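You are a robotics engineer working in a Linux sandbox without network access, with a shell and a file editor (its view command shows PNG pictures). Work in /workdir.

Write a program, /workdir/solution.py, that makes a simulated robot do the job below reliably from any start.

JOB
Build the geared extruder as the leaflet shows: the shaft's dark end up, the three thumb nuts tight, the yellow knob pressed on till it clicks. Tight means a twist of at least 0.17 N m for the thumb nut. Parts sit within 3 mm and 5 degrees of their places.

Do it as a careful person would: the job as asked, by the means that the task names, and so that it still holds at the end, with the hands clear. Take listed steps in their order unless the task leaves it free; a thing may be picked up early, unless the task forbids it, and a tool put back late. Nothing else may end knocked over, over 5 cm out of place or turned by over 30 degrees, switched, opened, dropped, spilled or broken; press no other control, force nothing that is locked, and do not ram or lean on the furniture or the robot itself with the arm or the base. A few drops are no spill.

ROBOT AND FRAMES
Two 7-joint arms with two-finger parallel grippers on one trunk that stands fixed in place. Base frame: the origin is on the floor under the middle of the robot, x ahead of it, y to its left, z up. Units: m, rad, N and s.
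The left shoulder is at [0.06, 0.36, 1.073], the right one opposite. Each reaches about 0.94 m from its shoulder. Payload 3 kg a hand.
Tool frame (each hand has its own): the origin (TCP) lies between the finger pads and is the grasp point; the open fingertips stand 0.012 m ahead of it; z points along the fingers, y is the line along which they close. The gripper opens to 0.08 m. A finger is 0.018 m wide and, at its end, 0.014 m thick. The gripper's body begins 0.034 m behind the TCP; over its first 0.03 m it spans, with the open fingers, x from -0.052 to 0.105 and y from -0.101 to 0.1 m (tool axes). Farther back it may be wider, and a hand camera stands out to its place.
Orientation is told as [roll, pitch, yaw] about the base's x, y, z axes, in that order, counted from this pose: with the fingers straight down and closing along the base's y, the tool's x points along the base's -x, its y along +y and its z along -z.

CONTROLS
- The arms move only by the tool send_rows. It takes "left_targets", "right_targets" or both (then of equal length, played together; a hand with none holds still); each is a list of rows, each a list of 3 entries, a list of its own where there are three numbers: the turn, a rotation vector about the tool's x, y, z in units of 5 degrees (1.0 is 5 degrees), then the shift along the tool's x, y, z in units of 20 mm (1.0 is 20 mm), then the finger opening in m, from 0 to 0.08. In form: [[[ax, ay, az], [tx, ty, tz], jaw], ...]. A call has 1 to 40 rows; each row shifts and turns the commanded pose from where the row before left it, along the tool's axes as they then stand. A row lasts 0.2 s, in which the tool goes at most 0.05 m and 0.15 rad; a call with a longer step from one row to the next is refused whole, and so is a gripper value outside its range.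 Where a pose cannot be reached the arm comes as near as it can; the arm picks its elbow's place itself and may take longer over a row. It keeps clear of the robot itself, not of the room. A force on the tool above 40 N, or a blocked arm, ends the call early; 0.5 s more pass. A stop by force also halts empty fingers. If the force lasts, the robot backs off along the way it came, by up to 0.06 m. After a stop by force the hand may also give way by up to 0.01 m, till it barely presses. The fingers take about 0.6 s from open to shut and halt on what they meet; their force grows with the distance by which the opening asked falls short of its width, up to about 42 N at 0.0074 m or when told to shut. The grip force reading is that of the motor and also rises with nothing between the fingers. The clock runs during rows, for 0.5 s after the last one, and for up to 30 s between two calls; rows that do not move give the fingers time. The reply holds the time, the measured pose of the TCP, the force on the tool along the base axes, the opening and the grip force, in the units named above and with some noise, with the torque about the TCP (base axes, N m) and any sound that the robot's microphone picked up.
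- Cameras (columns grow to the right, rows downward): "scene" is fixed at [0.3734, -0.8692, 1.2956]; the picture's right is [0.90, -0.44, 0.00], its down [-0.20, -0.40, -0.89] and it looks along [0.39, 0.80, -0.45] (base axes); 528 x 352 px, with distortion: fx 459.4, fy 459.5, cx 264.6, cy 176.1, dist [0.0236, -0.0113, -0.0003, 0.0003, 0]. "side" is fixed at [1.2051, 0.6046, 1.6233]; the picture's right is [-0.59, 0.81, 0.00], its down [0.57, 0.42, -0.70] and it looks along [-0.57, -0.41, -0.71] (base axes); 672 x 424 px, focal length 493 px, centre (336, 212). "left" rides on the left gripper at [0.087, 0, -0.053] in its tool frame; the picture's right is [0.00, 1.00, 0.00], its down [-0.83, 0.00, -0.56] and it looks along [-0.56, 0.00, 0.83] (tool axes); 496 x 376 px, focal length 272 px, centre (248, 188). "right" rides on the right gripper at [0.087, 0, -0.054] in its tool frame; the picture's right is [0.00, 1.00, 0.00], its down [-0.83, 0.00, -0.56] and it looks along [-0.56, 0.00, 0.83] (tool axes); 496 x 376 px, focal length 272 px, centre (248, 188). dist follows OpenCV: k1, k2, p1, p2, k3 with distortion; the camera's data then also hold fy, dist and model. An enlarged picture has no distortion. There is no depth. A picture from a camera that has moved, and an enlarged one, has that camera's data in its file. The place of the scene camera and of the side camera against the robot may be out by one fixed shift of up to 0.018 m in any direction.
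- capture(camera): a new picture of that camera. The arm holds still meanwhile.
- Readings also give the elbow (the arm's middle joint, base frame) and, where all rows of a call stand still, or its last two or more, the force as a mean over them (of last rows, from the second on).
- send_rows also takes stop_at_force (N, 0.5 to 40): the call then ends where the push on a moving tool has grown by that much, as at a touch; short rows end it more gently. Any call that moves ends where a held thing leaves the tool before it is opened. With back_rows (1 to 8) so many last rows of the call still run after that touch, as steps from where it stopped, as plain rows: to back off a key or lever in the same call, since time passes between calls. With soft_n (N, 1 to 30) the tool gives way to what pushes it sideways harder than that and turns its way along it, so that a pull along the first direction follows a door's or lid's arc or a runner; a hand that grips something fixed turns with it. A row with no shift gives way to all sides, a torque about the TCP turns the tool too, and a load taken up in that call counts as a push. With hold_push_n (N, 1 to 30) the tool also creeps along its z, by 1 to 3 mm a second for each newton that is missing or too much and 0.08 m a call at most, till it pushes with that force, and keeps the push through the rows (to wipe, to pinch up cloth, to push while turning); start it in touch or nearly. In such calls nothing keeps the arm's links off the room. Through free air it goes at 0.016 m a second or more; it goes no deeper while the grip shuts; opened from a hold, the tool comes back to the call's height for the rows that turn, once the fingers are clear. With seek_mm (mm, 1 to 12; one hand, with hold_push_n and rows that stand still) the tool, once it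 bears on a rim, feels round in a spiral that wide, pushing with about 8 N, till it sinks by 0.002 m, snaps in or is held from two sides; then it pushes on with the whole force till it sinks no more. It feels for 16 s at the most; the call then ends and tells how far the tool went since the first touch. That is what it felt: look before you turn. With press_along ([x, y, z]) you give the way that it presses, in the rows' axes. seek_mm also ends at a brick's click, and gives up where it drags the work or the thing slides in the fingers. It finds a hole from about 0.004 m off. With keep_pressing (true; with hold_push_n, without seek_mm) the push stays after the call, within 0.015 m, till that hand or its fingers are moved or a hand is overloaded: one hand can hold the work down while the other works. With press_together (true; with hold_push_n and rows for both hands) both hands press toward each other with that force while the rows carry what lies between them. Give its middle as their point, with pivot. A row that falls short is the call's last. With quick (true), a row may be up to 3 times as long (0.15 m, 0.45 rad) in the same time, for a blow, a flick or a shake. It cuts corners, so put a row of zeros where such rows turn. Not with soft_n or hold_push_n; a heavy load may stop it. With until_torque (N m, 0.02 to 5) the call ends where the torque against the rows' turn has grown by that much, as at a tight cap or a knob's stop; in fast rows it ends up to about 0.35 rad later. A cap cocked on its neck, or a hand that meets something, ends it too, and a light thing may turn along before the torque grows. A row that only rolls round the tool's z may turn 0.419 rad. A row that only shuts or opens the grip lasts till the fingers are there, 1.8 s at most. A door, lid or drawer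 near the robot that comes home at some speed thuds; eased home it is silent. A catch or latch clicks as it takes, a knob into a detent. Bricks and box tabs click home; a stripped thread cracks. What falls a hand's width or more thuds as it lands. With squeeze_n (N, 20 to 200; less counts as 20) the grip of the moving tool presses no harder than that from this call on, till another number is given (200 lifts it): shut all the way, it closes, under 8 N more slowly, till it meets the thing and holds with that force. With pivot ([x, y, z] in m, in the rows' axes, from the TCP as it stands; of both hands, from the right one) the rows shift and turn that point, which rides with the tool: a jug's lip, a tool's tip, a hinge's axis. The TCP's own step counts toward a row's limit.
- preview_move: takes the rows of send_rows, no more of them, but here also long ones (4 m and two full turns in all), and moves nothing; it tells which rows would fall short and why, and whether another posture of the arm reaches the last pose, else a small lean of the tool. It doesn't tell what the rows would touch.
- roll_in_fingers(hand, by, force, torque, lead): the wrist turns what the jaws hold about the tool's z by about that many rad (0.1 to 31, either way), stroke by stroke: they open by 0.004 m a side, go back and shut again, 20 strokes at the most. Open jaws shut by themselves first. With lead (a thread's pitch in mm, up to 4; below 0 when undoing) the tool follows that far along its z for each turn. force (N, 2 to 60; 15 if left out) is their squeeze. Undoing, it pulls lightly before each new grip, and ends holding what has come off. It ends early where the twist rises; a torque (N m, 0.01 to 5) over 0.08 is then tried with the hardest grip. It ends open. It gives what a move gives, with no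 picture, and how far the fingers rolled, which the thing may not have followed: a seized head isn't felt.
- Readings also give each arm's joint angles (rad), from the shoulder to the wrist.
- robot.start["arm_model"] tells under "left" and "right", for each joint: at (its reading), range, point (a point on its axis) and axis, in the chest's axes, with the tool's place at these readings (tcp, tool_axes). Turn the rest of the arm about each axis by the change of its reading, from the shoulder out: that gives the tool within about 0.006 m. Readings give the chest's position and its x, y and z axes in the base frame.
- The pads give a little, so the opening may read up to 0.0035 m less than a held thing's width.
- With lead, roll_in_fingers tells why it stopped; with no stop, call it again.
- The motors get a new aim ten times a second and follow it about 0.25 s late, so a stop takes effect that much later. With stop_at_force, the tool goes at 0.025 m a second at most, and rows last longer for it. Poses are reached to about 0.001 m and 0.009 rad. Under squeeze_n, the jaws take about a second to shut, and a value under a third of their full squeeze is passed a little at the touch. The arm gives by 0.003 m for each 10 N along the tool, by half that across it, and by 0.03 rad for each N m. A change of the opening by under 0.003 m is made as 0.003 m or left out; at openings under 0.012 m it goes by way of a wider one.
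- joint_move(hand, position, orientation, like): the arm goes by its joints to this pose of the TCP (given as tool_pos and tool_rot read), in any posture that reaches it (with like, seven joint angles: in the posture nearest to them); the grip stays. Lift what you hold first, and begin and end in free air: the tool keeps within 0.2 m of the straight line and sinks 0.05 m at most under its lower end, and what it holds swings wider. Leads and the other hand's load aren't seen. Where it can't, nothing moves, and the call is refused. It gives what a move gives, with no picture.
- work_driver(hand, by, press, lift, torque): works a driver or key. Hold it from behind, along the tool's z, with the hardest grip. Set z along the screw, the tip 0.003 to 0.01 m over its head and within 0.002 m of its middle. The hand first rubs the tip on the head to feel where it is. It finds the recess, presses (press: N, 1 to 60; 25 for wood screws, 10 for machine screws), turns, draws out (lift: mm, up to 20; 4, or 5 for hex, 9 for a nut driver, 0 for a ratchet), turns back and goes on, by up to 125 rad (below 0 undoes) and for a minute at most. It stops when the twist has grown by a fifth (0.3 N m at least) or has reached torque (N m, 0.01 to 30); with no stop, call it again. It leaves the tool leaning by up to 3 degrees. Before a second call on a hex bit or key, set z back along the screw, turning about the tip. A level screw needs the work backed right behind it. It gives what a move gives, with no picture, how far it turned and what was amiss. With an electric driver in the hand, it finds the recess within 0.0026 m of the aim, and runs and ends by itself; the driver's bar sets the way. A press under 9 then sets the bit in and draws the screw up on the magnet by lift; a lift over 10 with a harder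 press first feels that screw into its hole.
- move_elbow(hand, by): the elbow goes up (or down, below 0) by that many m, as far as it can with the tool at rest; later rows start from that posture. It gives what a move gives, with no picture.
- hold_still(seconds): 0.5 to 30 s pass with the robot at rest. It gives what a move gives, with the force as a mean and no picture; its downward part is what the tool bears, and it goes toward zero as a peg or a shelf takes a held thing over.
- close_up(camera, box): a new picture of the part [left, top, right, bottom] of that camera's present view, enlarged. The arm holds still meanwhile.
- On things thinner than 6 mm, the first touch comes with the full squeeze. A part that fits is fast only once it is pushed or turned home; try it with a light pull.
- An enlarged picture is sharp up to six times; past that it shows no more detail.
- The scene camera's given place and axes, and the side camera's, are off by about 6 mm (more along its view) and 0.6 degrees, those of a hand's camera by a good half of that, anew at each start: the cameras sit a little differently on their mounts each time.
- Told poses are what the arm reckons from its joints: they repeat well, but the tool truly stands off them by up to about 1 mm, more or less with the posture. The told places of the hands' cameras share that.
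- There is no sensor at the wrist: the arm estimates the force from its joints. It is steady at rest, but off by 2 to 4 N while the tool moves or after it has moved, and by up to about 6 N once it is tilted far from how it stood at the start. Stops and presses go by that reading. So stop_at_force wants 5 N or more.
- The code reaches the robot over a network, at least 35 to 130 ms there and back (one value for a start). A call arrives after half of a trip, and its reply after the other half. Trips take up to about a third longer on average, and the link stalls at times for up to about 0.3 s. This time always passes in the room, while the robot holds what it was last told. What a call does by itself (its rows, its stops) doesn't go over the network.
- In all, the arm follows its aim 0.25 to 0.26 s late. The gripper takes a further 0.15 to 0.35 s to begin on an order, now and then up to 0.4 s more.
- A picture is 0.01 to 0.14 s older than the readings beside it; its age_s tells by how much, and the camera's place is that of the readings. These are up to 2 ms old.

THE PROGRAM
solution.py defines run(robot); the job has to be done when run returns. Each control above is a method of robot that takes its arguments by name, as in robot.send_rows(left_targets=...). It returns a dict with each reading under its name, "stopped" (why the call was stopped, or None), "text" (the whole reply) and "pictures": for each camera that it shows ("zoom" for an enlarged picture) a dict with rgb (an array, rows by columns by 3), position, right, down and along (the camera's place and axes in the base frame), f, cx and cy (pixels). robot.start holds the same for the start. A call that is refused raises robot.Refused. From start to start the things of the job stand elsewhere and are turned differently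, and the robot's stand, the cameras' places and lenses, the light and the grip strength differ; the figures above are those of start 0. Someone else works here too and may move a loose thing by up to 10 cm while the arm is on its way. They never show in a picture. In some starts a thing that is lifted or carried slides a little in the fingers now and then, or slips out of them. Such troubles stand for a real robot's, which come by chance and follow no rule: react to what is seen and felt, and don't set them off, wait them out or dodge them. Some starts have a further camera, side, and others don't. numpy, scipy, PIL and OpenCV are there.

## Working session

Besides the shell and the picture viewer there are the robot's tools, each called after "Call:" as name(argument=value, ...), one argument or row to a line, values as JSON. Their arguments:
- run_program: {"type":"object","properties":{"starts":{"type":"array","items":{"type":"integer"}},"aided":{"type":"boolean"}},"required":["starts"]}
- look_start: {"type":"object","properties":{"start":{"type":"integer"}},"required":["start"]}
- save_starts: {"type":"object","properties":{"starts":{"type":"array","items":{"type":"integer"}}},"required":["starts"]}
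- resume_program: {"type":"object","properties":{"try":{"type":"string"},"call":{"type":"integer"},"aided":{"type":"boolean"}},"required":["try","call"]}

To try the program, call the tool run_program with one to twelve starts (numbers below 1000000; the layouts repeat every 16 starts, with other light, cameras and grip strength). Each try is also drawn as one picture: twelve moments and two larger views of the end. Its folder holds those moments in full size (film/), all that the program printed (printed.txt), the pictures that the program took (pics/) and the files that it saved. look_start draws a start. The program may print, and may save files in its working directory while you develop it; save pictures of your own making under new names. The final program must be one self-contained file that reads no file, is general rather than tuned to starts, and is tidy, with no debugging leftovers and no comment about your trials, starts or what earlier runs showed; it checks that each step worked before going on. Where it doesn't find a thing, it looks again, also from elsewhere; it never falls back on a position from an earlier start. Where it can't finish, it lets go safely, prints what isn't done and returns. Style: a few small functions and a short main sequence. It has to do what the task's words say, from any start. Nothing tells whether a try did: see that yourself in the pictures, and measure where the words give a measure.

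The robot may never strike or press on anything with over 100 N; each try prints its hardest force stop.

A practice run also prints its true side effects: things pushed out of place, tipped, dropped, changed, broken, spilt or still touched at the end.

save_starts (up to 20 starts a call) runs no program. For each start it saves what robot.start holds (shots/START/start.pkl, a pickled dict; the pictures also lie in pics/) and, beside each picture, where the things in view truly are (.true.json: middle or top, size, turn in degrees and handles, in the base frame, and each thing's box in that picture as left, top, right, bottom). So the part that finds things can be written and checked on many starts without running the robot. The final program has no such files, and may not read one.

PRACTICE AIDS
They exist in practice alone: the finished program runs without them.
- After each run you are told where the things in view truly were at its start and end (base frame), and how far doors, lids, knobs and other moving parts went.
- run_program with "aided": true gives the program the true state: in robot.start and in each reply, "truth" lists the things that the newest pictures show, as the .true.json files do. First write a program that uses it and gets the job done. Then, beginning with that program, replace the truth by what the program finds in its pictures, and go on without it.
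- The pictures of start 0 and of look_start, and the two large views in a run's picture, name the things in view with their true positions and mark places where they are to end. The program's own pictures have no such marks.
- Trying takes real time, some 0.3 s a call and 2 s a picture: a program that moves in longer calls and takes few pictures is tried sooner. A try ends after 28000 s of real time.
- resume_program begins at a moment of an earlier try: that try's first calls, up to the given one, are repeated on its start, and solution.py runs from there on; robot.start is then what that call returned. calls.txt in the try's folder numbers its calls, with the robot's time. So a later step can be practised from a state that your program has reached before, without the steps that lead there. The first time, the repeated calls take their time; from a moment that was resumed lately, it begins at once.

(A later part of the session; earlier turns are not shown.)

```bash
cd /workdir/dev; cat bench.py sight.py
```

```text
from plan import *
from scipy.optimize import least_squares
from dbg import trace  #D

HEADROOM = .085
CUBE = np.array(list(product((-1, 1), repeat=3)))
COARSE = (4, 4, 3, 3, 2, 2, 1, 1, 1, .5, .5, .5, .25, .25, .25, .12, .12)
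FINE = COARSE[5:]
LEANS = np.array([pose(turn=a * Z) @ pose(turn=p * Y) @ FINGERS_DOWN for a, p in product(np.radians(range(0, 360, 15)), np.radians(range(-20, 56, 5)))])
JOLTS = [pose(side * .8 * MM * axis) for axis in (X, Y, Z) for side in (1, -1)]
Hold = namedtuple("Hold", "arm thing offset width")


class Trouble(Exception):
    pass


class Thing:
    def __init__(self, kind, T):
        self.kind, self.T, self.seat, self.failures = kind, T, None, 0

    @property
    def middle(self):
        return apply(self.T, self.kind.shape.middle)

    def extent(self, margin):
        return (apply(self.T, self.kind.cloud[::7])[:, None] + margin * CUBE).reshape(-1, 3)


@cache
def fingers(jaw):
    return shape_of(*[box(*(spans * [[1], [side], [1]] / MM).ravel()) for spans in hand_boxes(jaw)[:len(FINGER) + 1] for side in (1, -1)], spacing=50)


def lookouts(arm, target, distance):
    tools = LEANS.copy()
    cameras = tools @ arm.mount
    tools[:, :3, 3] = target - distance * cameras[:, :3, 2] - cameras[:, :3, 3]
    return tools[arm.strain(tools) < np.inf]


class Bench:
    def __init__(self, robot):
        self.arms = [Arm(robot, "left"), Arm(robot, "right")]
        self.arm, self.base, self.heading, self.hold = None, None, None, None
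        self.things, self.decoys, self.surveys = [], [], 0

    @property
    def board(self):
        return self.base.T if self.heading is None else pose(self.base.T[:3, 3], self.heading)

    def missing(self, kind):
        return kind.count - sum(t.kind is kind for t in self.things)

    def mounted(self, kind):
        return next(t for t in self.things if t.kind is kind and t.seat)

    def standing(self, without=None):
        return [t for t in [self.base, *self.things] if t is not without and not (self.hold and t is self.hold.thing)]

    def room(self, near, without=None):
        return Room(self.board, self.standing(without), near)

    def neighbours(self, thing):
        shapes = [(t.kind.shape, t.T) for t in self.standing(thing)] + [(shape, self.board) for shape in FIXTURES]
        return [(shape, T) for shape, T in shapes if norm(apply(T, shape.middle) - thing.middle) < 1.5 * shape.radius + thing.kind.shape.radius]

    def move_base(self, T):
        for thing in self.things:
            if thing.seat:
                thing.T = T @ inv(self.base.T) @ thing.T
        self.base.T = T

    def aloft(self, arm, tool):
        points = hand_corners(arm.jaw)
        if self.hold and self.hold.arm is arm:
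            points = np.vstack([points, apply(self.hold.offset, self.hold.thing.kind.cloud)])
        floor = self.base.T[2, 3] + HEADROOM if self.base else .9
        return raised(tool, max(0, floor - apply(tool, points)[:, 2].min()))

    def fly(self, arm, goal, jaw=None):
        way = [self.aloft(arm, T) for T in [arm.aim, *arm.path(arm.aim, goal, .06)]]
        rise, drop = (arm.path(A, B, .04) if norm(A - B) > .005 else [] for A, B in ((arm.aim, way[0]), (way[-1], goal)))
        pace = 1 if self.hold else 3
        rows = arm.rows(rise + way[:1], pace)
        arm.jaw = jaw or arm.jaw
        stopped = arm.send(rows + arm.rows(way[1:] + way[-1:] * bool(drop) + drop + [goal] * 3, pace), quick=pace > 1)
        if stopped:
            raise Trouble(stopped)

    def park(self, arm):
        if abs(arm.tool[1, 3]) < .4 or arm.tool[0, 3] > .6:
            self.fly(arm, arm.posed([.5, .45 * arm.side, 1.02], -Z, arm.posture(arm.tool)[2]))

    def travel(self, arm, goal, jaw=None):
        for other in self.arms:
            if other is not arm:
                self.park(other)
        self.arm = arm
        self.fly(arm, goal, jaw)

    def view(self, arm, points):
        picture = arm.picture(points)
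        view = View(picture, camera_pose(picture) @ arm.trim)
        view.tool = camera_pose(picture) @ inv(arm.mount)
        view.blockers = [(fingers(arm.width), view.tool)]
        if self.hold:
            view.blockers.append((self.hold.thing.kind.shape, view.tool @ self.hold.offset))
        return view

    def look(self, arm, goal, points, jaw=None):
        high = self.aloft(arm, goal)
        step = .42 * norm((high @ arm.mount)[:3, 3] - points.mean(0)) * unit(goal[:3, 1] * (1, 1, 0))
        aside = min(pose(step) @ high, pose(-step) @ high, key=lambda T: min(arm.strain(T), 3) + norm((T - arm.aim)[:3, 3]))
        views = []
        for tool in (aside, goal):
            self.travel(arm, tool, jaw)
            views.append(self.view(arm, points))
        return views

    def measure(self, thing, views, spread, reach=(0, 0, 0), guesses=None, blurs=FINE):
        def best(starts, blurs):
            return max((fit(views, shape, T, spread, blurs, others, thing.T[:3, 3]) for T in starts), key=lambda found: found[1])

        shape, others = thing.kind.shape, self.neighbours(thing) if thing is not self.base else ()
        guesses = [T @ phase for T in guesses or [thing.T] for phase in thing.kind.phases]
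        T, score = best([T for _, T in ranked(views, shape, guesses, reach, .6 * MM, others)[:3]], blurs)
        if score < .6:
            T, score = best([T] + [jolt @ T for jolt in JOLTS], FINE[-5:])
        trace(thing, views, T, score, others)  #D
        return T, score

    def calibrate(self, arm):
        tools = lookouts(arm, self.base.middle, .2)
        tools = tools[(self.room(self.base.middle).clearance(tools, .08, .03) > .025) & ((tools @ arm.mount)[:, 2, 2] < -.7)]
        chosen = [tools[np.argmin(arm.posture(tools)[2])]]
        while len(chosen) < 5:
            apart = np.min([norm((tools - T)[:, :3, 0], axis=1) + 2 * norm((tools - T)[:, :3, 2], axis=1) for T in chosen], 0)
            chosen.append(tools[np.argmax(apart - .2 * arm.strain(tools))])
        chosen.sort(key=lambda T: arm.posture(T)[2], reverse=bool(arm.posture(arm.tool)[2] > -.8))
        sights = []
        for tool in chosen:
            self.travel(arm, tool)
            view = self.view(arm, self.base.extent(.006))
            T, score = self.measure(self.base, [view], (.006, .03), blurs=COARSE)
            if score > .5:
                sights.append((view.T, inv(view.T) @ T))

        def misses(x):
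            seen = [camera @ pose(x[:3], x[3:6]) @ base for camera, base in sights]
            mean = nudged(self.base.T, x[6:])
            return np.concatenate([np.r_[(T - mean)[:3, 3] / .0005, turn_of(T @ inv(mean)) / .002] for T in seen] + [x[:3] / .003, x[3:6] / .006])

        x = least_squares(misses, np.zeros(12), x_scale=MM, loss="soft_l1").x
        print('  calibration', arm.name, x[:3] / MM, np.degrees(x[3:6]), 'base', x[6:9] / MM, np.degrees(x[9:]), 'rms', misses(x)[:-6].reshape(-1, 6).std(0) * np.repeat([.5, .115], 3))  #D
        arm.trim = arm.trim @ pose(x[:3], x[3:6])
        self.move_base(nudged(self.base.T, x[6:]))
from bench import *
from scipy.ndimage import gaussian_filter, maximum_filter
from dbg import keep_views  #D

STATIONS = np.arange(-.455, .46, .13)
CELL, CHANCE, SURE = 1.5 * MM, .35, .74
Sighting = namedtuple("Sighting", "weight score T")


def overhead(bench, x, y, z, arm=None):
    arm = arm or bench.arms[int(y <= 0)]
    bench.travel(arm, pose((x, y, z), .14 * Y) @ FINGERS_DOWN, .08)
    return arm


def patch(x0, x1, y, width):
    return np.array(list(product((x0, x1), (y - width / 2, y + width / 2), (.75,))))


def level(x0, x1, y0, y1, z):
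    return np.stack(np.broadcast_arrays(*np.meshgrid(np.arange(x0, x1, CELL / MM), np.arange(y0, y1, CELL / MM)), z), -1) * MM


def find_base(bench):
    for y in (-.05, .05, -.2, .2):
        view = bench.view(overhead(bench, .71, y, 1.04), patch(.68, .92, y, .46))
        guesses = [pose((.8, y, .8), a * Z) for a in np.radians(range(-120, -59, 6))]
        starts = ranked([view], BASE.shape, guesses, (.1, .2, 0), 3 * MM)[:3]
        T, score = max((fit([view], BASE.shape, T, (.006, .006, .01, .01, .01, .1), COARSE) for _, T in starts), key=lambda found: found[1])
        trace(Thing(BASE, T), [view], T, score)  #D
        if score > .5:
            return Thing(BASE, T)
    raise Trouble("the extruder base is not in sight")


def scan(bench):
    views = []
    x, aside = ((.71, 0), (.74, .045), (.68, -.045))[bench.surveys % 3]
    for y in sorted(STATIONS + bench.base.T[1, 3] + aside, key=lambda y: (y < 0, -abs(y))):
        arm = overhead(bench, x, y, 1.04)
        views += [bench.view(arm, patch(x0, x1, y, .3)) for x0, x1 in ((.6, .8), (.76, .97))]
    bench.surveys += 1
    return views


def spots_of(kind, views, floor):
    clue = seen = 0
    for view in views:
        uv = view.project(floor + 4 * MM * Z).astype(np.float32)
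        flat = cv2.remap(view.log, uv, None, cv2.INTER_LINEAR, borderMode=cv2.BORDER_REPLICATE)
        slope = (cv2.Sobel(flat, -1, 1, 0) + 1j * cv2.Sobel(flat, -1, 0, 1)) / 8
        energy = (abs(slope) ** 2).sum(2)
        soft = energy + .06 ** 2
        corner = gaussian_filter(energy / soft, 3) - abs(gaussian_filter((slope ** 2).sum(2) / soft, 3))
        clue, seen = clue + corner * view.holds(uv, 8) * np.sqrt(kind.likeness(flat)), seen + view.holds(uv, 8)
    clue = gaussian_filter(clue * (seen > 1) / np.maximum(seen, 1), kind.shape.radius / 3 / CELL)
    peaks = (clue == maximum_filter(clue, 11)) & (clue > 0)
    return floor[peaks][np.argsort(-clue[peaks])]


def sighting(bench, views, kind, T, blurs, lean=.15, bonus=1):
    others = bench.neighbours(Thing(kind, T))
    T, score = fit(views, kind.shape, T, (.003, .003, .003, lean, lean, .1), blurs, others)
    cloud = apply(inv(bench.board) @ T, kind.cloud)
    sunk = max(depth_in(BOARD[1][None], cloud).max(), TABLE_TOP * MM - cloud[:, 2].min(), cloud[:, 1].max() - LEAFLET)
    colours = np.vstack([v.colours(kind.shape, T) for v in views])
    likeness = kind.likeness(colours.mean(0)) if len(colours) else 0
    score *= np.clip(2.5 - sunk / .0025, 0, 1) * min(1, likeness / .2)
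    length = np.mean([v.outline(kind.shape, T, others)[3].sum() for v in views])
    return Sighting(bonus * (score - CHANCE) * length * likeness ** .5, score, T)


def likeliest(sightings):
    return max(sightings, key=lambda s: (s.score > CHANCE, s.weight))


def best_fit(bench, views, kind, guesses, reach):
    blurs = [blur for blur in COARSE if .5 <= blur <= max(1, kind.shape.radius / .011)]
    rough = ranked(views[:3], kind.rough, guesses, (reach, reach, .0105), max(reach / 12, kind.shape.radius / 25))
    rough = [T for _, T in rough[:10]] + [T for _, T in rough[10:] if tilt_of(T) < .1][:1]
    phased = [ranked(views[:3], kind.shape, T @ kind.phases, (.002, .002, .002), .6 * MM)[0] for T in rough]
    guesses = [T for _, T in sorted(phased, key=lambda found: -found[0])]
    upright = [sighting(bench, views, kind, T, blurs, .001, 1.15) for T in [T for T in guesses if tilt_of(T) < .1][:1]]
    return likeliest(upright + [sighting(bench, views, kind, T, blurs) for T in guesses[:4]])


def locate(bench, views, kind, spot, reach):
    guesses = pose(spot) @ kind.attitudes
    upright = best_fit(bench, views, kind, guesses[abs(guesses[:, 2, 2]) > .99], reach)
    return upright if upright.score > SURE else best_fit(bench, views, kind, guesses, reach)


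def end_darkness(view, T):
    facing = unit(apply(inv(T), view.T[:3, 3]) * (1, 1, 0))
    uv = view.project(apply(T, (np.outer((49, 51, 56.5, 58.5), Z) + 3.9 * facing) * MM))
    u, v = np.rint(uv).astype(int).T
    return view.log[v, u].sum(1) @ (1, 1, -1, -1) if view.holds(uv).all() else 0


def examine(bench, thing, views):
    spot = np.r_[thing.middle[:2], max(apply(thing.T, thing.kind.cloud)[:, 2].min(), bench.base.T[2, 3] + BOARD_TOP * MM)]
    found = locate(bench, views, thing.kind, spot, .009)
    for jolt in [*JOLTS, *JOLTS] if found.score < SURE else ():
        found = likeliest([found, sighting(bench, views, thing.kind, jolt @ found.T, (.25, .25, .25, .25, .5))])
    if thing.kind is SHAFT:
        return found._replace(T=max(found.T, found.T @ pose(SHAFT.height * Z) @ FLIP, key=lambda T: sum(end_darkness(v, T) for v in views)))
    return found


def views_round(bench, thing):
    x, y, _ = thing.middle
    arm, x = bench.arms[int(y <= 0)], min(x, .76)
    stands = [(x - .1, y - .07), (x, y), (x - .1, y + .07)]
    return [bench.view(overhead(bench, *stand, max(bench.base.T[2, 3] + .12, thing.middle[2] + .13), arm), thing.extent(.016))
            for stand in stands[::1 if arm.tool[1, 3] < y else -1]]


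def clashes(bench, thing):
    core = .3 * thing.middle + .7 * apply(thing.T, thing.kind.cloud)
    inside = [depth_in(t.kind.shape.planes, apply(inv(t.T), core)).max(0) > 0 for t in bench.standing(thing) if t.kind not in (BASE, COVER)]
    return np.any([np.zeros(len(core)), *inside], 0).mean() > .6 or any(norm(thing.middle - point) < .01 for point in bench.decoys)


def inspect(bench, thing):
    views = views_round(bench, thing)
    found = examine(bench, thing, views)
    keep_views(thing, views, found, 0, bench.neighbours(thing))  #D
    thing.T = found.T
    return found.score > .52 and found.weight > 12 and not clashes(bench, thing)


def is_taken(bench, point):
    on_floor = point[2] < bench.base.T[2, 3] - .01
    return on_floor and any(norm((apply(t.T, t.kind.cloud) - point)[:, :2], axis=1).min() < .006 for t in bench.standing())


def sightings(bench, kind, views, spots, rounds):
    for _ in range(rounds):
        spots, found = [spot for spot in spots if not is_taken(bench, spot)], []
        while spots and len(found) < kind.count + 5 and sum(s.score > SURE - .04 and tilt_of(s.T) < .2 for s in found) < bench.missing(kind):
            spot = spots.pop(0)
            near = sorted((v for v in views if v.holds(v.project(spot), 10)), key=lambda v: norm(v.project(spot) - v.centre))[:4]
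            if near:
                found.append(locate(bench, near, kind, spot, kind.shape.radius))
        yield from sorted(found, key=lambda s: -s.weight)


def on_board(bench, kind, views):
    doubtful = []
    for s in sightings(bench, kind, views, spots_of(kind, views, apply(bench.board, level(-520, 520, -200, 152, BOARD_TOP))), 5):
        if s.score > .45:
            yield s
        else:
            doubtful.append(s)
    yield from [s for s in sorted(doubtful, key=lambda s: -s.score) if s.score > .28][:5]


def on_assembly(bench, kind):
    views = views_round(bench, bench.base)
    floors = [spots_of(kind, views, apply(bench.base.T, level(-85, 50, -55, 55, z))) for z in (5, 25, 45)]
    yield from (s for s in sightings(bench, kind, views, [*chain(*zip(*floors))], 3) if s.score > .42)


def survey(bench):
    views = scan(bench)
    keep_views(bench.base, views)  #D
    for kind in KINDS:
        for s in chain(on_board(bench, kind, views), on_assembly(bench, kind)) if bench.missing(kind) else ():
            thing = Thing(kind, s.T)
            if not is_taken(bench, thing.middle) and not clashes(bench, thing) and inspect(bench, thing):
                bench.things.append(thing)
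                if not bench.missing(kind):
                    break
```

```bash
cd /workdir/dev; cat work.py
```

```text
from sight import *
from dbg import note, tell  #D

Seat = namedtuple("Seat", "kind at entry drops host straddle tight", defaults=(None, None, None))
STEPS = [Seat(BEARING, (0, 0, -6), 0, (4.2,), None, 0),
         Seat(SHAFT, (0, 0, -6), 1, (0,)),
         Seat(GEAR, (0, 0, 1), SHAFT_TOP, (0, 3, 6), SHAFT),
         Seat(PINION, (-35, 0, 1), 21, (0, 2, 4)),
         Seat(ROLLER, (0, 0, 17), SHAFT_TOP, (0, 3, 6, 10), SHAFT),
         Seat(SLEEVE, (0, 0, 28), SHAFT_TOP, (0, 3, 6), SHAFT),
         Seat(SPACER, (-62, 0, 0), POST_TOP, (0, 3, 6)),
         Seat(IDLER, (24, 0, 0), POST_TOP, (0, 3, 6)),
         Seat(BEARING, (19.7, 0, 18.4), 27.9, (7.7,), IDLER, 9.5),
         Seat(COVER, (0, 0, 36.6), POST_TOP, (0, 2, 4)),
         Seat(BEARING, (0, 0, 39.6), SHAFT_TOP, (4,), SHAFT, 10.5, 54.3),
         *[Seat(NUT, (*at, 45.6), POST_TOP, (6,)) for at in POSTS],
         Seat(KNOB, (0, 0, 48.5), SHAFT_TOP, (0,), SHAFT, 0, 51.5)]
THREAD_PITCH, FIRST_TURN, LOBE = MM, np.radians(-55), np.radians(30)
POKES = np.array([pose(turn=pitch * Y + roll * X) @ FINGERS_DOWN @ pose((8 * MM * np.clip(pitch / .1, -1, 1), 0, -FINGERTIP))
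                  for pitch, roll in product(np.radians((0, 2, -2, 4, -4, 7, -7, 10, -10)), np.radians((0, 1.5, -1.5, 3, -3)))])


def nearest(poses, T):
    return poses[np.argmin(norm((poses - T)[:, :3, :3], axis=(1, 2)))]


def heading_of(T):
    return np.arctan2(T[1, 0], T[0, 0])


def sideways(v):
    return v * (1, 1, 0)


def seat_pose(bench, seat):
    spin = 0
    if seat.kind is PINION:
        gear = heading_of(inv(bench.base.T) @ bench.mounted(GEAR).T)
        spin = ((np.pi - gear) * len(GEAR.spins) - np.pi) / len(PINION.spins)
    return bench.base.T @ pose(np.array(seat.at) * MM, spin * Z)


def seat_goals(bench, seat):
    goals = np.vstack([raised(seat_pose(bench, seat) @ seat.kind.spins, h * MM) for h in seat.drops])
    return goals, np.repeat(np.linspace(0, 1.4, len(seat.drops)) ** 2, len(seat.kind.spins)), FIRST_TURN if seat.kind is NUT else 0


def plan_move(bench, thing, T, goals, costs, twist=0):
    here, there = (bench.room(apply(P, thing.kind.shape.middle), thing) for P in (T, goals[0]))
    return best_plan(bench.arms, thing.kind, alike(thing.kind, T), here, goals, costs, there, twist)


def free_spot(bench, thing):
    spots = apply(bench.board, np.array([(x, -152, TABLE_TOP) for x in range(-200, 201, 10)]) * MM)
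    taken = np.vstack([*(apply(t.T, t.kind.cloud) for t in bench.standing(thing)), *bench.decoys])
    space = norm(spots[:, None, :2] - taken[:, :2], axis=2).min(1)
    return spots[np.argmax(np.minimum(space, .06 + thing.kind.shape.radius) - .05 * abs(spots[:, 1] - thing.middle[1]))]


def plan_to_table(bench, thing, spot):
    kind = thing.kind
    top = thing.T[:3, 2] * (np.sign(thing.T[2, 2]) if kind.reversible else 1)
    tilt, squared = np.arccos(np.clip(top[2], -1, 1)), pose(turn=-np.radians(kind.grips[0].heading) * Z)
    leans = {share * kind.tipping: 9 * share ** 2 for share in (.8, .55, .3, 0) if share == 0 or tilt > .3}
    if tilt > 2.1:
        leans.update({lean: 8 + 3 * lean for lean in (1.35, 1.6, 1.72, 1.84)})
    elif tilt > .5 and unit(top[:2])[0] > -.8:
        leans[tilt] = 10
    goals, costs = [], []
    for (lean, cost), side in product(leans.items(), (1, -1)):
        poses = pose(spot) @ rotations(24) @ kind.resting(pose(turn=side * lean * Y) @ squared)
        if cost > 8:
            cost = cost + 8 * (1 + unit(poses[:, :2, 2])[:, 0])
        elif len(kind.spins) == 1:
            cost = cost + 1 - poses[:, :3, 0] @ bench.base.T[:3, 0]
        goals += list(poses)
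        costs += list(cost + np.zeros(24))
    return plan_move(bench, thing, thing.T, np.array(goals), np.array(costs))


def plan_to_fetch(bench, thing, spot):
    points = apply(thing.T, thing.kind.shape.points)
    foot = pose(np.r_[thing.middle[:2], points[:, 2].min()])
    points = apply(inv(foot), points) / MM
    radius, height = norm(points[:, :2], axis=1).max(), points[:, 2].max()
    lump = Kind("lump", (0, 0, 0), tube(radius, 0, height), grips=[(0, 0, 0, .7 * height, 2 * radius, 0)])
    plan = best_plan(bench.arms, lump, foot @ lump.spins, bench.room(thing.middle, thing), pose(spot) @ lump.spins, 0, bench.room(spot, thing))
    if plan:
        inside = inv(plan.start) @ thing.T
        return plan._replace(grasp=plan.grasp._replace(tool=inv(inside) @ plan.grasp.tool), start=thing.T, goal=plan.goal @ inside)


def choose_plan(bench, thing, seat):
    direct = plan_move(bench, thing, thing.T, *seat_goals(bench, seat))
    if direct and direct.cost < 7:
        return direct, True
    spot = free_spot(bench, thing)
    later, first = plan_move(bench, thing, pose(spot, bench.base.T[:3, :3]), *seat_goals(bench, seat)), plan_to_table(bench, thing, spot)
    print('   costs', [p and round(float(p.cost), 1) for p in (direct, later, first)])  #D
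    if direct and not (first and later and later.cost + first.cost / 2 + 2 < direct.cost):
        return direct, True
    first = first or plan_to_fetch(bench, thing, spot)
    if not first:
        raise Trouble("no way to take it")
    return first, False


def best_goal(bench, goals, costs, twist=0, like=None):
    """The goal that the held part is brought to most easily, or None."""
    arm, thing, offset, width = bench.hold
    tools = goals @ inv(offset)
    costs = costs + effort(arm, tools, .55, twist) + (0 if like is None else 4 * norm((tools - like)[:, :3, :3], axis=(1, 2)))
    k = bench.room(goals[0, :3, 3]).cheapest(tools, width + 2 * GAP, costs, 60, .2 * MM)[1]
    return None if k is None else goals[k]


def height_over(arm, goal):
    return (arm.tool - goal)[2, 3]


def glide(arm, goal, careful=(0,), lean=np.zeros(3), force=8):
    poses, left = [], max(1e-6, (arm.aim - goal)[2, 3])
    while left > 0:
        left -= MM if any(-3 * MM < left - h < 5 * MM for h in careful) else 4 * MM
        poses.append(pose((Z + lean) * max(left, 0)) @ goal)
    return arm.send(arm.rows(poses), stop_at_force=force)


def rise(arm, height, force=20):
    return arm.move(raised(arm.aim, height), step=.004, stop_at_force=force)


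def is_held(bench):
    return bench.hold.arm.width > bench.hold.width - .0045


def check_grip(bench):
    if not is_held(bench):
        raise Trouble("it is not in the fingers")


def above(tool, jaw, room):
    heights = np.arange(.04, .13, .015)
    clear = room.clearance(np.array([raised(tool, h) for h in heights]), jaw) > .004
    return raised(tool, max(heights[1:][~clear[:-1]], default=heights[0]))


def pick(bench, thing, plan):
    arm, grasp, room = plan.arm, plan.grasp, bench.room(thing.middle, thing)
    wide = min(.08, grasp.width + .04)
    views = bench.look(arm, above(plan.start @ grasp.tool, wide, room), thing.extent(.008), wide)
    T, score = bench.measure(thing, views, (.002, .002, .001, .02, .02, .1), (.006, .006, 0))
    if score < .3:
        raise Trouble("it is not where it was")
    thing.T, thing.seat, start = T, None, nearest(alike(thing.kind, T), plan.start)
    tool = start @ grasp.tool
    jaws = np.minimum(.08, grasp.width + 2 * GAP + np.arange(4) * 2 * MM)
    arm.jaw = float(max(jaws, key=lambda jaw: min(room.clearance(tool[None], jaw)[0], 2 * MM) + jaw / 100))
    arm.move(raised(tool, max(.03, height_over(arm, tool) - .01)))
    glide(arm, tool)
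    note(arm, 'at grasp', tool)  #D
    if height_over(arm, tool) > 2.5 * MM:
        raise Trouble("the fingers cannot get round it")
    miss = apply(inv(arm.tool), tool[:3, 3]) * (1, 0, 1)
    arm.grip(0, squeeze_n=200)
    bench.hold = Hold(arm, thing, pose(miss) @ inv(grasp.tool), np.clip(arm.width + .0035, .0075, grasp.width))
    rise(arm, .02, 25)
    note(arm, 'lifted', tool)  #D
    check_grip(bench)


def check_hold(bench):
    arm, thing, offset, _ = bench.hold
    check_grip(bench)
    thing.T = arm.tool @ offset
    view = bench.view(arm, thing.extent(.008))
    swings = [view.tool @ pose(.008 * Z, angle * Y) @ pose(-.008 * Z) @ offset for angle in np.radians((0, -8, 8, -18, 18))]
    thing.T = swings[0]
    T, score = bench.measure(thing, [view], (.0004, .04), (.0015,) * 3, [raised(T, h * MM) for T in swings for h in range(-9, 7, 3)])
    print('   in hand', (inv(view.tool) @ T - offset)[:3, 3] / MM, np.degrees(turn_of(inv(view.tool) @ T @ inv(offset))))  #D
    if score < .3:
        raise Trouble("it sits badly in the fingers")
    thing.T, bench.hold = T, bench.hold._replace(offset=inv(view.tool) @ T)


def release(bench, opening=2 * GAP):
    arm, thing, offset, width = bench.hold
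    thing.T, bench.hold = arm.tool @ offset, None
    arm.grip(width + opening)
    rise(arm, .03, 15)


def set_down(bench, goal):
    arm, _, offset, _ = bench.hold
    bench.travel(arm, raised(goal, .025) @ inv(offset))
    glide(arm, raised(goal, -.0005) @ inv(offset))
    note(arm, 'set down', goal @ inv(offset))  #D
    check_grip(bench)
    release(bench, .012)


def track_base(bench, views):
    base, spread = bench.base.T, (.002, .002, .001, .007, .007, .02) if len(views) > 1 else (.002, .002, .0002, .003, .003, .02)
    fixed = [t for t in bench.things if t.seat and t.kind in (IDLER, COVER)]
    whole = joined([(t.kind.shape, inv(base) @ t.T) for t in [bench.base, *fixed]])
    others = [(t.kind.shape, t.T) for t in bench.standing(bench.base) if t not in fixed and norm(t.middle - bench.base.middle) < .09]
    for reach, turns in ((.005, [0]), (.03, range(-12, 13, 3))):
        start = ranked(views, whole, [base @ pose(turn=np.radians(a) * Z) for a in turns], (reach, reach, 0), max(.6 * MM, reach / 20), others)[0][1]
        T, score = fit(views, whole, start, spread, FINE, others)
        trace(bench.base, views, T, score, others, whole)  #D
        if score > .4:
            return bench.move_base(T)
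    raise Trouble("the base is not where it was")


def look_at_base(bench, arm, tool, jaw=None):
    views = bench.look(arm, bench.aloft(arm, tool), bench.base.extent(.004), jaw)
    track_base(bench, views)
    return views


def offset_of(bench, host, point):
    """How far a mounted part has carried this point of the base's frame to the side."""
    nominal = apply(inv(pose(np.array(host.seat.at) * MM)), np.array(point) * MM)
    return sideways(apply(host.T, nominal) - apply(bench.base.T, np.array(point) * MM))


def lean_of(bench, seat, views):
    if not seat.host:
        return np.zeros(3)
    host = bench.mounted(seat.host)
    T, score = bench.measure(host, views, (.0002, .03) if seat.host is SHAFT else (.0005, .01))
    host.T = T if score > .35 else host.T
    return offset_of(bench, host, (*seat.at[:2], seat.entry)) / (seat.entry * MM)


def feel_round(arm, depths, axis, wobble):
    centre, turns = arm.aim, np.sqrt(np.arange(1, 29) / 3.5)
    spiral = np.c_[.9 * MM * turns * np.cos(2 * np.pi * turns), .9 * MM * turns * np.sin(2 * np.pi * turns), wobble * np.sin(np.arange(28))]
    arm.press(9)
    for stretch, depth in zip(np.split(spiral, 7), depths):
        note(arm, 'feel', centre)  #D
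        if arm.tool[2, 3] < depth:
            return True
        arm.press(6, [pose((x, y, (arm.aim - centre)[2, 3])) @ turned(centre, angle, axis) for x, y, angle in stretch])
    if arm.tool[2, 3] > depths[-1]:
        arm.move(raised(centre, height_over(arm, centre) + .3 * MM))
        return False
    return True


def slide_down(bench, goal, entry, lean):
    arm, thing, offset, _ = bench.hold
    tool, slack = goal @ inv(offset), np.clip(.55 * entry, .8 * MM, 2 * MM)
    wobble = {PINION: .25, IDLER: .02, COVER: .02}.get(thing.kind, 0)
    for _ in range(4):
        glide(arm, raised(tool, -.4 * MM), (0, entry), lean)
        note(arm, 'slid', tool)  #D
        check_grip(bench)
        depths = np.maximum(arm.tool[2, 3] - 3 * MM, tool[2, 3] + slack * np.array([.6, .6, 1, 1, 1, 1, 1]))
        if arm.tool[2, 3] > depths[0] and not feel_round(arm, depths, goal[:3, 3], wobble):
            return False
        if height_over(arm, tool) < slack:
            return True
        tool = pose(-(Z + lean) * height_over(arm, tool)) @ arm.tool
    return False


def insert(bench, goal, seat):
    arm = bench.hold.arm
    for _ in range(3):
        views = look_at_base(bench, arm, goal @ inv(bench.hold.offset))
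        lean = lean_of(bench, seat, views)
        check_hold(bench)
        goal = best_goal(bench, *seat_goals(bench, seat), like=arm.aim)
        if goal is None:
            raise Trouble("it has turned in the fingers")
        height = (inv(bench.base.T) @ goal)[2, 3]
        rest = seat.tight * MM if seat.tight else height
        target = pose((rest - height) * Z + lean * rest) @ goal
        print('   lean', lean * seat.entry, 'drop %.1f' % (height / MM - seat.at[2]))  #D
        bench.travel(arm, bench.aloft(arm, target @ inv(bench.hold.offset)))
        if slide_down(bench, target, seat.entry * MM - rest, lean) or seat.entry == 0:
            return
        if rise(arm, .02, 15) and is_held(bench):
            return
    raise Trouble("it does not slide on")


def fasten(bench, seat):
    arm, thing, offset, _ = bench.hold
    axis = (arm.tool @ offset)[:3, 3]
    if seat.kind is NUT:
        arm.press(4, [turned(arm.tool, a, axis) for a in np.linspace(0, FIRST_TURN, 12)])
        note(arm, 'started', seat_pose(bench, seat) @ inv(offset))  #D
    if seat.tight:
        centre = seat_pose(bench, seat)[:3, 3] + offset_of(bench, bench.mounted(COVER), seat.at)
        arm.move(pose(sideways(centre - axis) * (seat.kind is BEARING)) @ arm.tool)
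        arm.shove(27, 9 * MM if seat.kind is BEARING else 0)
        note(arm, 'shoved', pose(centre - (arm.tool @ offset)[:3, 3]) @ arm.tool)  #D
    release(bench)


def misfit(bench, thing, seat):
    """How far a part stands beside its seat and above it, and its tilt."""
    T = inv(bench.base.T) @ thing.T
    T = T @ pose(thing.kind.height * Z) @ FLIP if thing.kind.reversible and T[2, 2] < 0 else T
    off = T[:3, 3] - np.array(seat.at) * MM
    turn = abs(heading_of(T)) if len(thing.kind.spins) == 1 else 0
    return norm(off[:2]), off[2], max(tilt_of(T), turn)


def is_started(bench, thing, seat):
    beside, proud, tilt = misfit(bench, thing, seat)
    room = (seat.entry - seat.at[2] + 2.5) * MM if seat.straddle is not None or seat.kind is NUT else 2.4 * MM
    return beside < 3.5 * MM and -2.4 * MM < proud < room and tilt < .25


def look_at_seat(bench, thing, seat):
    arm, home = bench.arm, seat_pose(bench, seat)
    if not seat.kind.reversible and len(seat.kind.spins) > 1:
        home = home @ pose(turn=heading_of(inv(home) @ thing.T) * Z)
    thing.T, thing.seat = home, seat
    views = look_at_base(bench, arm, pose(home[:3, 3], arm.aim[:3, :3]), .07)
    guesses = [raised(thing.T, h * MM) for h in np.arange(0, seat.entry - seat.at[2] + 2, 3)]
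    thing.T, score = bench.measure(thing, views, (.001, .001, .003, .05, .05, .1), (.003, .003, .0015), guesses)
    print('   seated at', (inv(bench.base.T) @ thing.T)[:3, 3] / MM - seat.at)  #D
    if score < .35 or not is_started(bench, thing, seat):
        raise Trouble("it is not in its place")
    return misfit(bench, thing, seat)[1]


def plan_push(bench, thing, seat):
    top = raised(seat_pose(bench, seat), thing.kind.height)
    tools = (top @ rotations(48)[:, None] @ POKES).reshape(-1, 4, 4)
    room, rolled = bench.room(top[:3, 3], thing), (tools[:, 2, 1] / .03) ** 2
    options = [(*room.cheapest(raised(tools, 2.5 * MM), seat.straddle * MM, effort(arm, tools, .15) + rolled, 60, .2 * MM), arm) for arm in bench.arms]
    cost, k, arm = min(options, key=lambda option: option[0])
    if k is None:
        raise Trouble("no way to press it")
    print('   push', arm.name, 'cost %.1f' % cost, 'pitch %.0f roll %.1f' % (np.degrees(np.arcsin(tools[k][2, 0])), np.degrees(tools[k][2, 1])), 'stretch %.3f' % arm.posture(tools[k])[0])  #D
    return arm, inv(bench.base.T) @ tools[k]


def push_home(bench, thing, seat, force):
    arm, local = plan_push(bench, thing, seat)
    views = look_at_base(bench, arm, bench.base.T @ local, .07)
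    thing.T = bench.measure(thing, views, (.001, .03))[0]
    host = bench.mounted(IDLER if seat.host is IDLER else COVER) if seat.host else None
    tool = pose(offset_of(bench, host, seat.at) if host else np.zeros(3)) @ bench.base.T @ local
    astray = thing.middle - apply(tool @ inv(local), np.array(seat.at) * MM + thing.kind.shape.middle)
    arm.grip(seat.straddle * MM, squeeze_n=20)
    glide(arm, pose(astray - .5 * MM * Z) @ tool, (0, (seat.entry - seat.at[2]) * MM - thing.kind.height - astray[2]))
    note(arm, 'landed', tool)  #D
    if norm(astray[:2]) > .6 * MM:
        arm.press(7, [pose(-share * sideways(astray)) @ arm.aim for share in (0, 0, .3, .6, .9, 1.2, 1.2, 1)])
        note(arm, 'dragged', tool)  #D
    arm.shove(force, height_over(arm, tool) / 2)
    note(arm, 'pushed', tool)  #D
    arm.move(raised(arm.aim, .04), step=.008)


def widest_stroke(bench, thing, seat):
    home, room, best = seat_pose(bench, seat), bench.room(thing.middle, thing), (-np.inf,)
    for pitch, arm in product(PITCHES[abs(PITCHES) < .55], bench.arms):
        deep = [g for g in grasps_of(NUT, NUT.grips[0], pitch) if apply(g.tool, FINGERTIP * Z)[2] < 7 * MM]
        for grasp in deep[:6]:
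            tools = home @ rotations(36) @ grasp.tool
            free = arm.strain(tools) < .6
            if free.any():
                free[free] = room.clearance(tools[free], grasp.width + 8 * MM) > 1.5 * MM
            for last in range(36):
                steps = min(np.argmin(np.r_[np.roll(free, -last), False]) - 1, 23)
                merit = steps - grasp.cost - (pitch / .25) ** 2
                if merit > best[0]:
                    best = merit, arm, grasp, (last + steps) * LOBE / 3, steps * LOBE / 3
    return best[1:]


def stroke(arm, first, axis, angle, jaw):
    sweep = [turned(first, a, axis) for a in np.linspace(0, -angle, int(angle / .28) + 2)]
    for arm.jaw, poses in ((0., sweep[1:]), (jaw, sweep[-2::-1])):
        stopped = arm.send([STILL + [arm.jaw]] + arm.rows(poses, 3), quick=True, squeeze_n=34, steer=False)
        if not arm.jaw and arm.width < NUT.grips[0].width * MM - .0055:
            raise Trouble("the fingers missed the nut")
        if stopped and arm.jaw:
            arm.move(first)


def screw_down(bench, thing, seat):
    arm, grasp, start, span = widest_stroke(bench, thing, seat)
    print('   strokes', arm.name, 'span %.0f' % np.degrees(span), 'pitch %.0f' % np.degrees(np.pi - tilt_of(grasp.tool)), grasp.tool[:3, 3] / MM)  #D
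    jaw, phases = grasp.width + .008, []
    look_at_base(bench, arm, seat_pose(bench, seat) @ pose(turn=start * Z) @ grasp.tool, jaw)
    for _ in range(40):
        home = seat_pose(bench, seat)
        thing.T[:2, 3] = home[:2, 3]
        thing.T, score = bench.measure(thing, [bench.view(arm, thing.extent(.008))], (.0004, .0004, .002, .01, .01, .2), (0, 0, .003))
        proud, turn = (thing.T - home)[2, 3], (start - heading_of(inv(home) @ thing.T)) % LOBE
        tell('nut', proud / MM, np.degrees(turn), score, (thing.T - home)[:2, 3] / MM, arm)  #D
        if score < .3:
            raise Trouble("the nut is not on its post")
        phases.append(turn * 2 * np.pi / LOBE)
        if len(phases) > 2 and np.cos(np.diff(phases[-3:])).min() > .3:
            return rise(arm, .03)
        first, angle = home @ pose(turn=(start - turn) * Z) @ grasp.tool, max(LOBE, (span - turn) // LOBE * LOBE)
        glide(arm, first)
        arm.aim = first
        for _ in range(int(np.clip(proud / THREAD_PITCH * 2 * np.pi / angle, 1, 4)) - 1):
            stroke(arm, first, home[:3, 3], angle, jaw)
        stroke(arm, first, home[:3, 3], max(1.5 * LOBE, angle - LOBE / 2), jaw)
        track_base(bench, [bench.view(arm, bench.base.extent(.004))])
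    raise Trouble("the nut turns without getting tight")


def finish(bench, thing, seat, clicks):
    proud = look_at_seat(bench, thing, seat)
    if seat.kind is NUT:
        screw_down(bench, thing, seat)
        proud = look_at_seat(bench, thing, seat)
    for force in (28, 33, 37) if seat.straddle is not None else ():
        if proud > MM or seat.kind is KNOB and clicks == sum(arm.clicks for arm in bench.arms):
            push_home(bench, thing, seat, force)
            proud = look_at_seat(bench, thing, seat)
    if proud > 2.4 * MM:
        raise Trouble("it stands %.0f mm proud" % (proud / MM))


def bring(bench, thing, seat):
    for _ in range(5):
        plan, direct = choose_plan(bench, thing, seat)
        tell('plan', plan, direct, bench, thing)  #D
        pick(bench, thing, plan)
        if direct:
            insert(bench, plan.goal, seat)
            return fasten(bench, seat)
        set_down(bench, plan.goal)
        if tilt_of(plan.goal) > .1 and not inspect(bench, thing):
            break
    raise Trouble("it does not come to stand upright")


def put_aside(bench):
    arm, thing, offset, _ = bench.hold
    spot, held = pose(free_spot(bench, thing)), thing.kind.resting(arm.tool @ offset)
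    goals = np.vstack([spot @ rotations(24) @ T for T in (thing.kind.resting(np.eye(4)), held)])
    goal = best_goal(bench, goals, np.repeat((0, 10), 24), like=arm.aim)
    set_down(bench, spot @ held if goal is None else goal)


def let_go(bench):
    if bench.hold and is_held(bench):
        put_aside(bench)
    if bench.hold:
        arm, thing, offset, _ = bench.hold
        thing.T, bench.hold = arm.tool @ offset, None
        thing.T[2, 3] = bench.base.T[2, 3] + BOARD_TOP * MM
    for arm in bench.arms:
        if arm.jaw < arm.width - .002:
            arm.grip(arm.width + .004)


def find_again(bench, thing):
    thing.seat, before = None, thing.middle
    if not inspect(bench, thing):
        return bench.things.remove(thing)
    thing.failures = thing.failures + 1 if norm(thing.middle - before) < .003 else 0
    if thing.failures > 2:
        bench.things.remove(thing)
        bench.decoys.append(thing.middle)


def next_part(bench, seat):
    for _ in range(2):
        if bench.missing(seat.kind):
            survey(bench)
        loose = [t for t in bench.things if t.kind is seat.kind and not t.seat]
        if loose:
            return min(loose, key=lambda t: norm(t.middle - seat_pose(bench, seat)[:3, 3]))
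        bench.decoys.clear()
    raise Trouble("it is not in sight")


def mount(bench, seat, tries=6):
    thing, clicks = None, sum(arm.clicks for arm in bench.arms)
    for _ in range(tries):
        try:
            let_go(bench)
            if thing in bench.things:
                find_again(bench, thing)
            thing = next_part(bench, seat)
            if not is_started(bench, thing, seat):
                bring(bench, thing, seat)
            return finish(bench, thing, seat, clicks)
        except Trouble as trouble:
            print("The %s: %s." % (seat.kind.name, trouble))
    raise Trouble("the %s could not be mounted" % seat.kind.name)


def get_ready(bench):
    bench.base = find_base(bench)
    for arm in bench.arms[::-1]:
        bench.calibrate(arm)
    bench.heading = bench.base.T[:3, :3]
    survey(bench)
```

```bash
cd /workdir/dev; cat dbg.py; cat lg; cat /workdir/solution.py
```

```text
import os
for k in ('OMP_NUM_THREADS','OPENBLAS_NUM_THREADS'): os.environ[k]='1'
import sys; sys.path.insert(0,'/workdir/dev')
import pickle, numpy as np, cv2
from PIL import Image
def load(n): return pickle.load(open(n+'.pkl','rb'))
def camT(c):
    from scipy.spatial.transform import Rotation
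    T=np.eye(4); T[:3,:3]=Rotation.from_matrix(np.c_[c['right'],c['down'],c['along']]).as_matrix(); T[:3,3]=c['position']; return T
def overlay(view,items,s=2,gain=1.3,rot=True,text=None,others=()):
    im=cv2.resize(np.clip(view.rgb*float(gain),0,255).astype('u1'),None,fx=s,fy=s,interpolation=cv2.INTER_CUBIC)
    for j,(shape,T) in enumerate(items):
        k,uv,al,w=view.outline(shape,T,others)[:4]
        for p in uv: cv2.circle(im,tuple(np.round(((p+.5)*s-.5)*16).astype(int)),int(8*s**.7),[(255,0,255),(0,255,0),(0,128,255)][j%3],-1,cv2.LINE_AA,4)
    im=np.ascontiguousarray(im[::-1,::-1]) if rot else im
    if text: cv2.putText(im,text,(4,16),0,.55,(0,0,0),3); cv2.putText(im,text,(4,16),0,.55,(255,255,255),1)
    return im
def tile(ims,out='/workdir/pics/a.png',cols=3):
    w=max(i.shape[1] for i in ims); h=max(i.shape[0] for i in ims)
    W=np.zeros((h*((len(ims)+cols-1)//cols),w*cols,3),'u1')
    for k,i in enumerate(ims): W[h*(k//cols):h*(k//cols)+i.shape[0],w*(k%cols):w*(k%cols)+i.shape[1]]=i
    Image.fromarray(W).save(out)
def tune(G,build,params,views,Ts,fixed=(),rounds=6,blurs=(.5,.5,.3,.3,.2,.2,.12,.12,.12,.12),pose_spread=(.004,.05)):
    """refine the dimensions of a parametric shape; every view has its own pose"""
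    params=dict(params); free=[k for k in params if k not in fixed]
    for blur in blurs:
        S=build(**params); n=len(free); A=np.eye(n)/(1.)**2; b=np.zeros(n); D=[]
        from scipy.spatial import cKDTree
        for key in free:
            S2=build(**{**params,key:params[key]+.02})
            _,i=cKDTree(np.c_[S2.points,S2.tangents*1e-3,S2.n1*1e-3,S2.n2*1e-3]).query(np.c_[S.points,S.tangents*1e-3,S.n1*1e-3,S.n2*1e-3])
            d=S2.points[i]-S.points; d-=S.tangents*np.sum(d*S.tangents,1)[:,None]; d[np.linalg.norm(d,axis=1)>1e-4]=0
            D.append(d/.02)
        D=np.array(D); keep=[]; sc=[]
        for v,T in zip(views,Ts):
            k=v.outline(S,T)[0]; J,m,w,hit,tot=G.normal_terms(v,S,T,blur*1e-3)[:5]; sc.append(hit/tot)
            Jp=np.einsum('pnk,nk->np',D[:,k]@T[:3,:3].T,J[:,:3])
            H=J.T@(J*w[:,None])+np.diag(np.repeat(pose_spread,3)**-2.); B=J.T@(Jp*w[:,None]); g=J.T@(w*m); Hi=np.linalg.inv(H)
            A+=Jp.T@(Jp*w[:,None])-B.T@Hi@B; b+=Jp.T@(w*m)-B.T@Hi@g; keep.append((Hi,B,g))
        x=np.linalg.solve(A,b)
        for j,key in enumerate(free): params[key]+=x[j]
        Ts=[G.nudged(T,Hi@(g-B@x)) for T,(Hi,B,g) in zip(Ts,keep)]
    sd=np.sqrt(np.diag(np.linalg.inv(A)))
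    print({k:'%.2f(%.2f)'%(params[k],s) for k,s in zip(free,sd)},np.round(sc,2))
    return params,Ts
def keep(arm,name,*a):
    c=dict(arm.picture(*a)); c['hand']=arm.name; c['tool']=arm.tool; c['width']=arm.width; c['mount']=arm.mount
    pickle.dump(c,open(name+'.pkl','wb')); Image.fromarray(c['rgb']).save(name+'.png'); return c
def show(arm,tag=''):
    r=arm.reading; h=arm.name
    print(tag,'t%.0f'%r['time_s'],np.round(np.array(r[h+'_tool_pos'])*1e3,1),r[h+'_tool_rot'],'F',r[h+'_force'],'T',r[h+'_wrist_torque'],'w',r[h+'_width'],r[h+'_grasp_force'],r['stopped'] or '')
COUNT=[0]
def trace(thing,views,T,score,others=(),shape=None):
    import geo as G
    COUNT[0]+=1
    name='f%03d_%s'%(COUNT[0],thing.kind.name.split()[-1])
    print('    %s score %.2f moved %s turned %s at %s tilt %.1f'%(name,score,np.round((T-thing.T)[:3,3]*1e3,2),np.round(np.degrees(G.turn_of(T@np.linalg.inv(thing.T))),1),np.round(T[:3,3]*1e3,1),np.degrees(np.arccos(min(1,T[2,2])))))
    Image.fromarray(np.hstack([overlay(v,[(shape or thing.kind.shape,T)],s=1,text=name+' %.2f'%score,others=others) for v in views])).save(name+'.jpg',quality=90)
    if score<.6 or thing.kind.name!='base': pickle.dump(dict(views=[pack(v) for v in views],T0=thing.T,T=T,kind=thing.kind.name,score=score),open(name+'.pkl','wb'))
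class Spy:
    def __init__(s,robot,verbose=True): s.robot=robot; s.start=robot.start; s.Refused=robot.Refused; s.n=0; s.last=robot.start; s.verbose=verbose
    def __getattr__(s,name):
        def f(**kw):
            r=getattr(s.robot,name)(**kw); s.n+=1
            if 'time_s' in r: s.last=r
            if 'time_s' in r:
                ex=[l for l in r['text'].splitlines() if not l.startswith(('time_s','left_','right_','chest','stopped','left j','right j','stops so far')) and name!='close_up']
                if ex: print('    [call %d says: %s]'%(s.n,' | '.join(ex)[:300]))
            if r.get('stopped'): print('    [call %d stopped: %s]'%(s.n,r['stopped'].replace('the force on the tool changed by as much as was asked','force').split('; the commanded')[0]))
            return r
        return f
def checkpoint(b,robot,name):
    pickle.dump(dict(call=robot.n,trims=[a.trim for a in b.arms],mounts=[a.mount for a in b.arms],lens=[a.lens for a in b.arms],jaws=[a.jaw for a in b.arms],base=b.base.T,heading=b.heading,things=[(t.kind.name,t.T,t.seat and [s is t.seat for s in __import__("work").STEPS].index(True)+1) for t in b.things],last=robot.last),open('ck_%s.pkl'%name,'wb'))
    print('== checkpoint',name,'call',robot.n,'t %.0f'%robot.last['time_s'])

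cv2.setNumThreads(1)
def restore(robot,path):
    import work as W
    c=pickle.load(open(path,'rb')); robot=Spy(robot); robot.n=c['call']
    st=dict(c['last']); st.update({k:v for k,v in robot.start.items() if k!='pictures'}); s0=pickle.load(open('/workdir/shots/0/start.pkl','rb'))
    st['arm_model']=s0['arm_model']; st['pictures']=dict(zip(('left','right'),c['lens'])); robot.start=robot.last=st
    b=W.Bench(robot); K={k.name:k for k in W.KINDS}
    for a,t,m,j in zip(b.arms,c['trims'],c['mounts'],c['jaws']): a.trim,a.mount,a.jaw=t,m,j
    b.base=W.Thing(W.BASE,c['base']); b.heading=c.get('heading')
    for n,T,s in c['things']:
        t=W.Thing(K[n],T); b.things.append(t)
        if s: t.seat=min((x for x in W.STEPS if x.kind is t.kind),key=lambda x:np.linalg.norm((np.linalg.inv(b.base.T)@T)[:3,3]*1e3-x.at))
    b.arm=min(b.arms,key=lambda a:abs(a.tool[1,3]))
    return robot,b

def note(arm,tag,ref):
    import geo as G
    r=arm.reading; h=arm.name; t=r.get('text',''); t=t[:t.index('time_s')].strip() if 'time_s' in t else ''
    print('   %-8s'%tag,np.round((arm.tool-ref)[:3,3]*1e3,1),np.round(np.degrees(G.turn_of(arm.tool@np.linalg.inv(ref))),1),'F',r[h+'_force'],'w',r[h+'_width'],'g%.0f'%r[h+'_grasp_force'],'c%d t%.0f'%(arm.robot.n,r['time_s']),{k:v for k,v in r.items() if 'sound' in k} or '')
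def pack(v): return dict(rgb=v.rgb,T=v.T,f=v.f,cx=v.centre[0]+.5,cy=v.centre[1]+.5,tool=v.tool)
def unpack(c):
    import bench as B
    v=B.View(c,c['T'].copy()); v.tool=c['tool']; v.blockers=[(B.fingers(.08),v.tool)]; return v

def crop(v,shape,T,text,others=(),size=200):
    im=overlay(v,[(shape,T)],s=1,others=others); h,w=im.shape[:2]; im=cv2.resize(im[:,(w-h)//2:(w+h)//2],(size,size),interpolation=cv2.INTER_AREA); cv2.putText(im,text,(2,12),0,.4,(255,255,255),1); return im
def keep_views(thing,views,found=None,likeness=0,others=()):
    import geo as G
    COUNT[0]+=1; name='v%03d_%s'%(COUNT[0],thing.kind.name.split()[-1] if found else 'scan')
    pickle.dump(dict(views=[pack(v) for v in views],T=thing.T,base=thing.T,kind=thing.kind.name,found=found and tuple(found)),open(name+'.pkl','wb'))
    if found:
        T=found.T; print('    %s score %.2f like %.2f weight %.0f at %s tilt %.1f low %.1f'%(name,found.score,likeness,found.weight,np.round(G.apply(T,thing.kind.shape.middle)*1e3,1),np.degrees(np.arccos(min(1,T[2,2]))),G.apply(T,thing.kind.cloud)[:,2].min()*1e3-740))
        Image.fromarray(np.hstack([crop(v,thing.kind.shape,T,name+' %.2f'%found.score,others) for v in views])).save(name+'.jpg',quality=90)
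def tell(what,*a):
    import geo as G
    if what=='plan':
        plan,direct,bench,thing=a; T=plan.grasp.tool; tl=np.linalg.inv(bench.base.T)@plan.goal@T; deg=lambda M:np.degrees(np.arccos(np.clip(M[2,2],-1,1)))
        print(thing.kind.name,'direct' if direct else 'staging',plan.arm.name,'cost %.1f g %.1f'%(plan.cost,plan.grasp.cost),'tilt %.0f>%.0f'%(deg(plan.start),deg(plan.goal)),'lean %.0f>%.0f'%(180-deg(plan.start@T),180-deg(plan.goal@T)),'w%.0f tcp'%(plan.grasp.width*1e3),np.round(T[:3,3]*1e3,1),'z %.1f'%((np.linalg.inv(bench.base.T)@plan.goal)[2,3]*1e3),'closing %.0f'%np.degrees(np.arctan2(tl[1,1],tl[0,1])),'call',getattr(plan.arm.robot,'n',0),'cpu %.0f'%__import__('time').process_time())
    else: print('   nut left %.2f phase %.1f score %.2f'%a[:3],np.round(a[3],1),'c%d t%.0f'%(a[4].robot.n,a[4].reading['time_s']),__import__('time').strftime('%X'))
def drive(robot,resume=None,last=99,tries=3,minutes=70):
    import work as W,time,traceback
    np.set_printoptions(precision=2,suppress=True,linewidth=190)
    sys.stdout=open('log.txt','w',buffering=1); print(time.strftime('%X')); t0=time.time()
    try:
        if resume: robot,b=restore(robot,resume)
        else:
            robot=Spy(robot); b=W.Bench(robot); W.get_ready(b); print('missing',[k.name for k in W.KINDS if b.missing(k)]); checkpoint(b,robot,0)
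        for k in range(sum(bool(t.seat) for t in b.things),min(last,len(W.STEPS))):
            if time.time()-t0>minutes*60: print('OUT OF TIME'); break
            W.mount(b,W.STEPS[k],tries); checkpoint(b,robot,k+1); print('wall',time.strftime('%X'))
        else: print('ALL DONE')
    except Exception: print('FAILED',traceback.format_exc()[-900:])
    try:
        W.let_go(b)
        for a in b.arms: b.park(a)
    except Exception: print('LETGO',traceback.format_exc()[-500:])
    print(time.strftime('%X'),time.process_time())
#!/bin/bash
# compact log view: lg RUN [from-pattern]
sed -n "/${2:-checkpoint 0 }/,\$p" /workdir/runs/$1/log.txt | grep -v "_base score 0.[6-9]\|^wall\|at grasp\|stopped: stopped in row.*: force\]\|stops so far\|lifted\|costs" | sed 's/ turned \[[^]]*\] at \[[^]]*\]//; s/  */ /g; s/\[ /[/g; s/ cpu [0-9]*//; s/ t[0-9]* *$//' | cut -c1-150
import sys; sys.path.insert(0,'/workdir/dev')
from dbg import *
from work import *
np.set_printoptions(precision=1,suppress=True,linewidth=250)
def run(robot):
    robot=Spy(robot); b=Bench(robot); L,R=b.arms
    sys.stdout=open('log.txt','w',buffering=1)
    arm=R; goal=arm.posed([.795,-.015,.89],[.11,.05,-1],-.7)
    e=lambda T:(arm.tool-T)[:3,3]*1e3
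    b.fly(arm,raised(goal,.06)); glide(arm,goal)
    for ax,name in ((X,'x'),(Y,'y')):
        for st in (.15,.4):
            P=[]; T=arm.aim; T0=T
            for s in [1]*5+[-1]*8+[1]*3:
                T=pose(ax*s*st*MM)@T; arm.send(arm.rows([T]),steer=False); P.append(e(T))
            print(name,st); print(np.array(P).T)
    for gain in (.5,.3):
      for rep in range(3):
        b.fly(arm,pose([.01*rep,.02,.06])@goal); glide(arm,raised(goal,.008)); P=[e(raised(goal,.008))]
        for k in range(7,1,-1):
            T=raised(goal,k*MM); arm.aim=pose(gain*sideways((arm.tool-T)[:3,3]))@raised(T,MM); arm.send(arm.rows([T]),steer=False,stop_at_force=8); P.append(e(T))
        print('gain',gain); print(np.array(P).T[:2])
```

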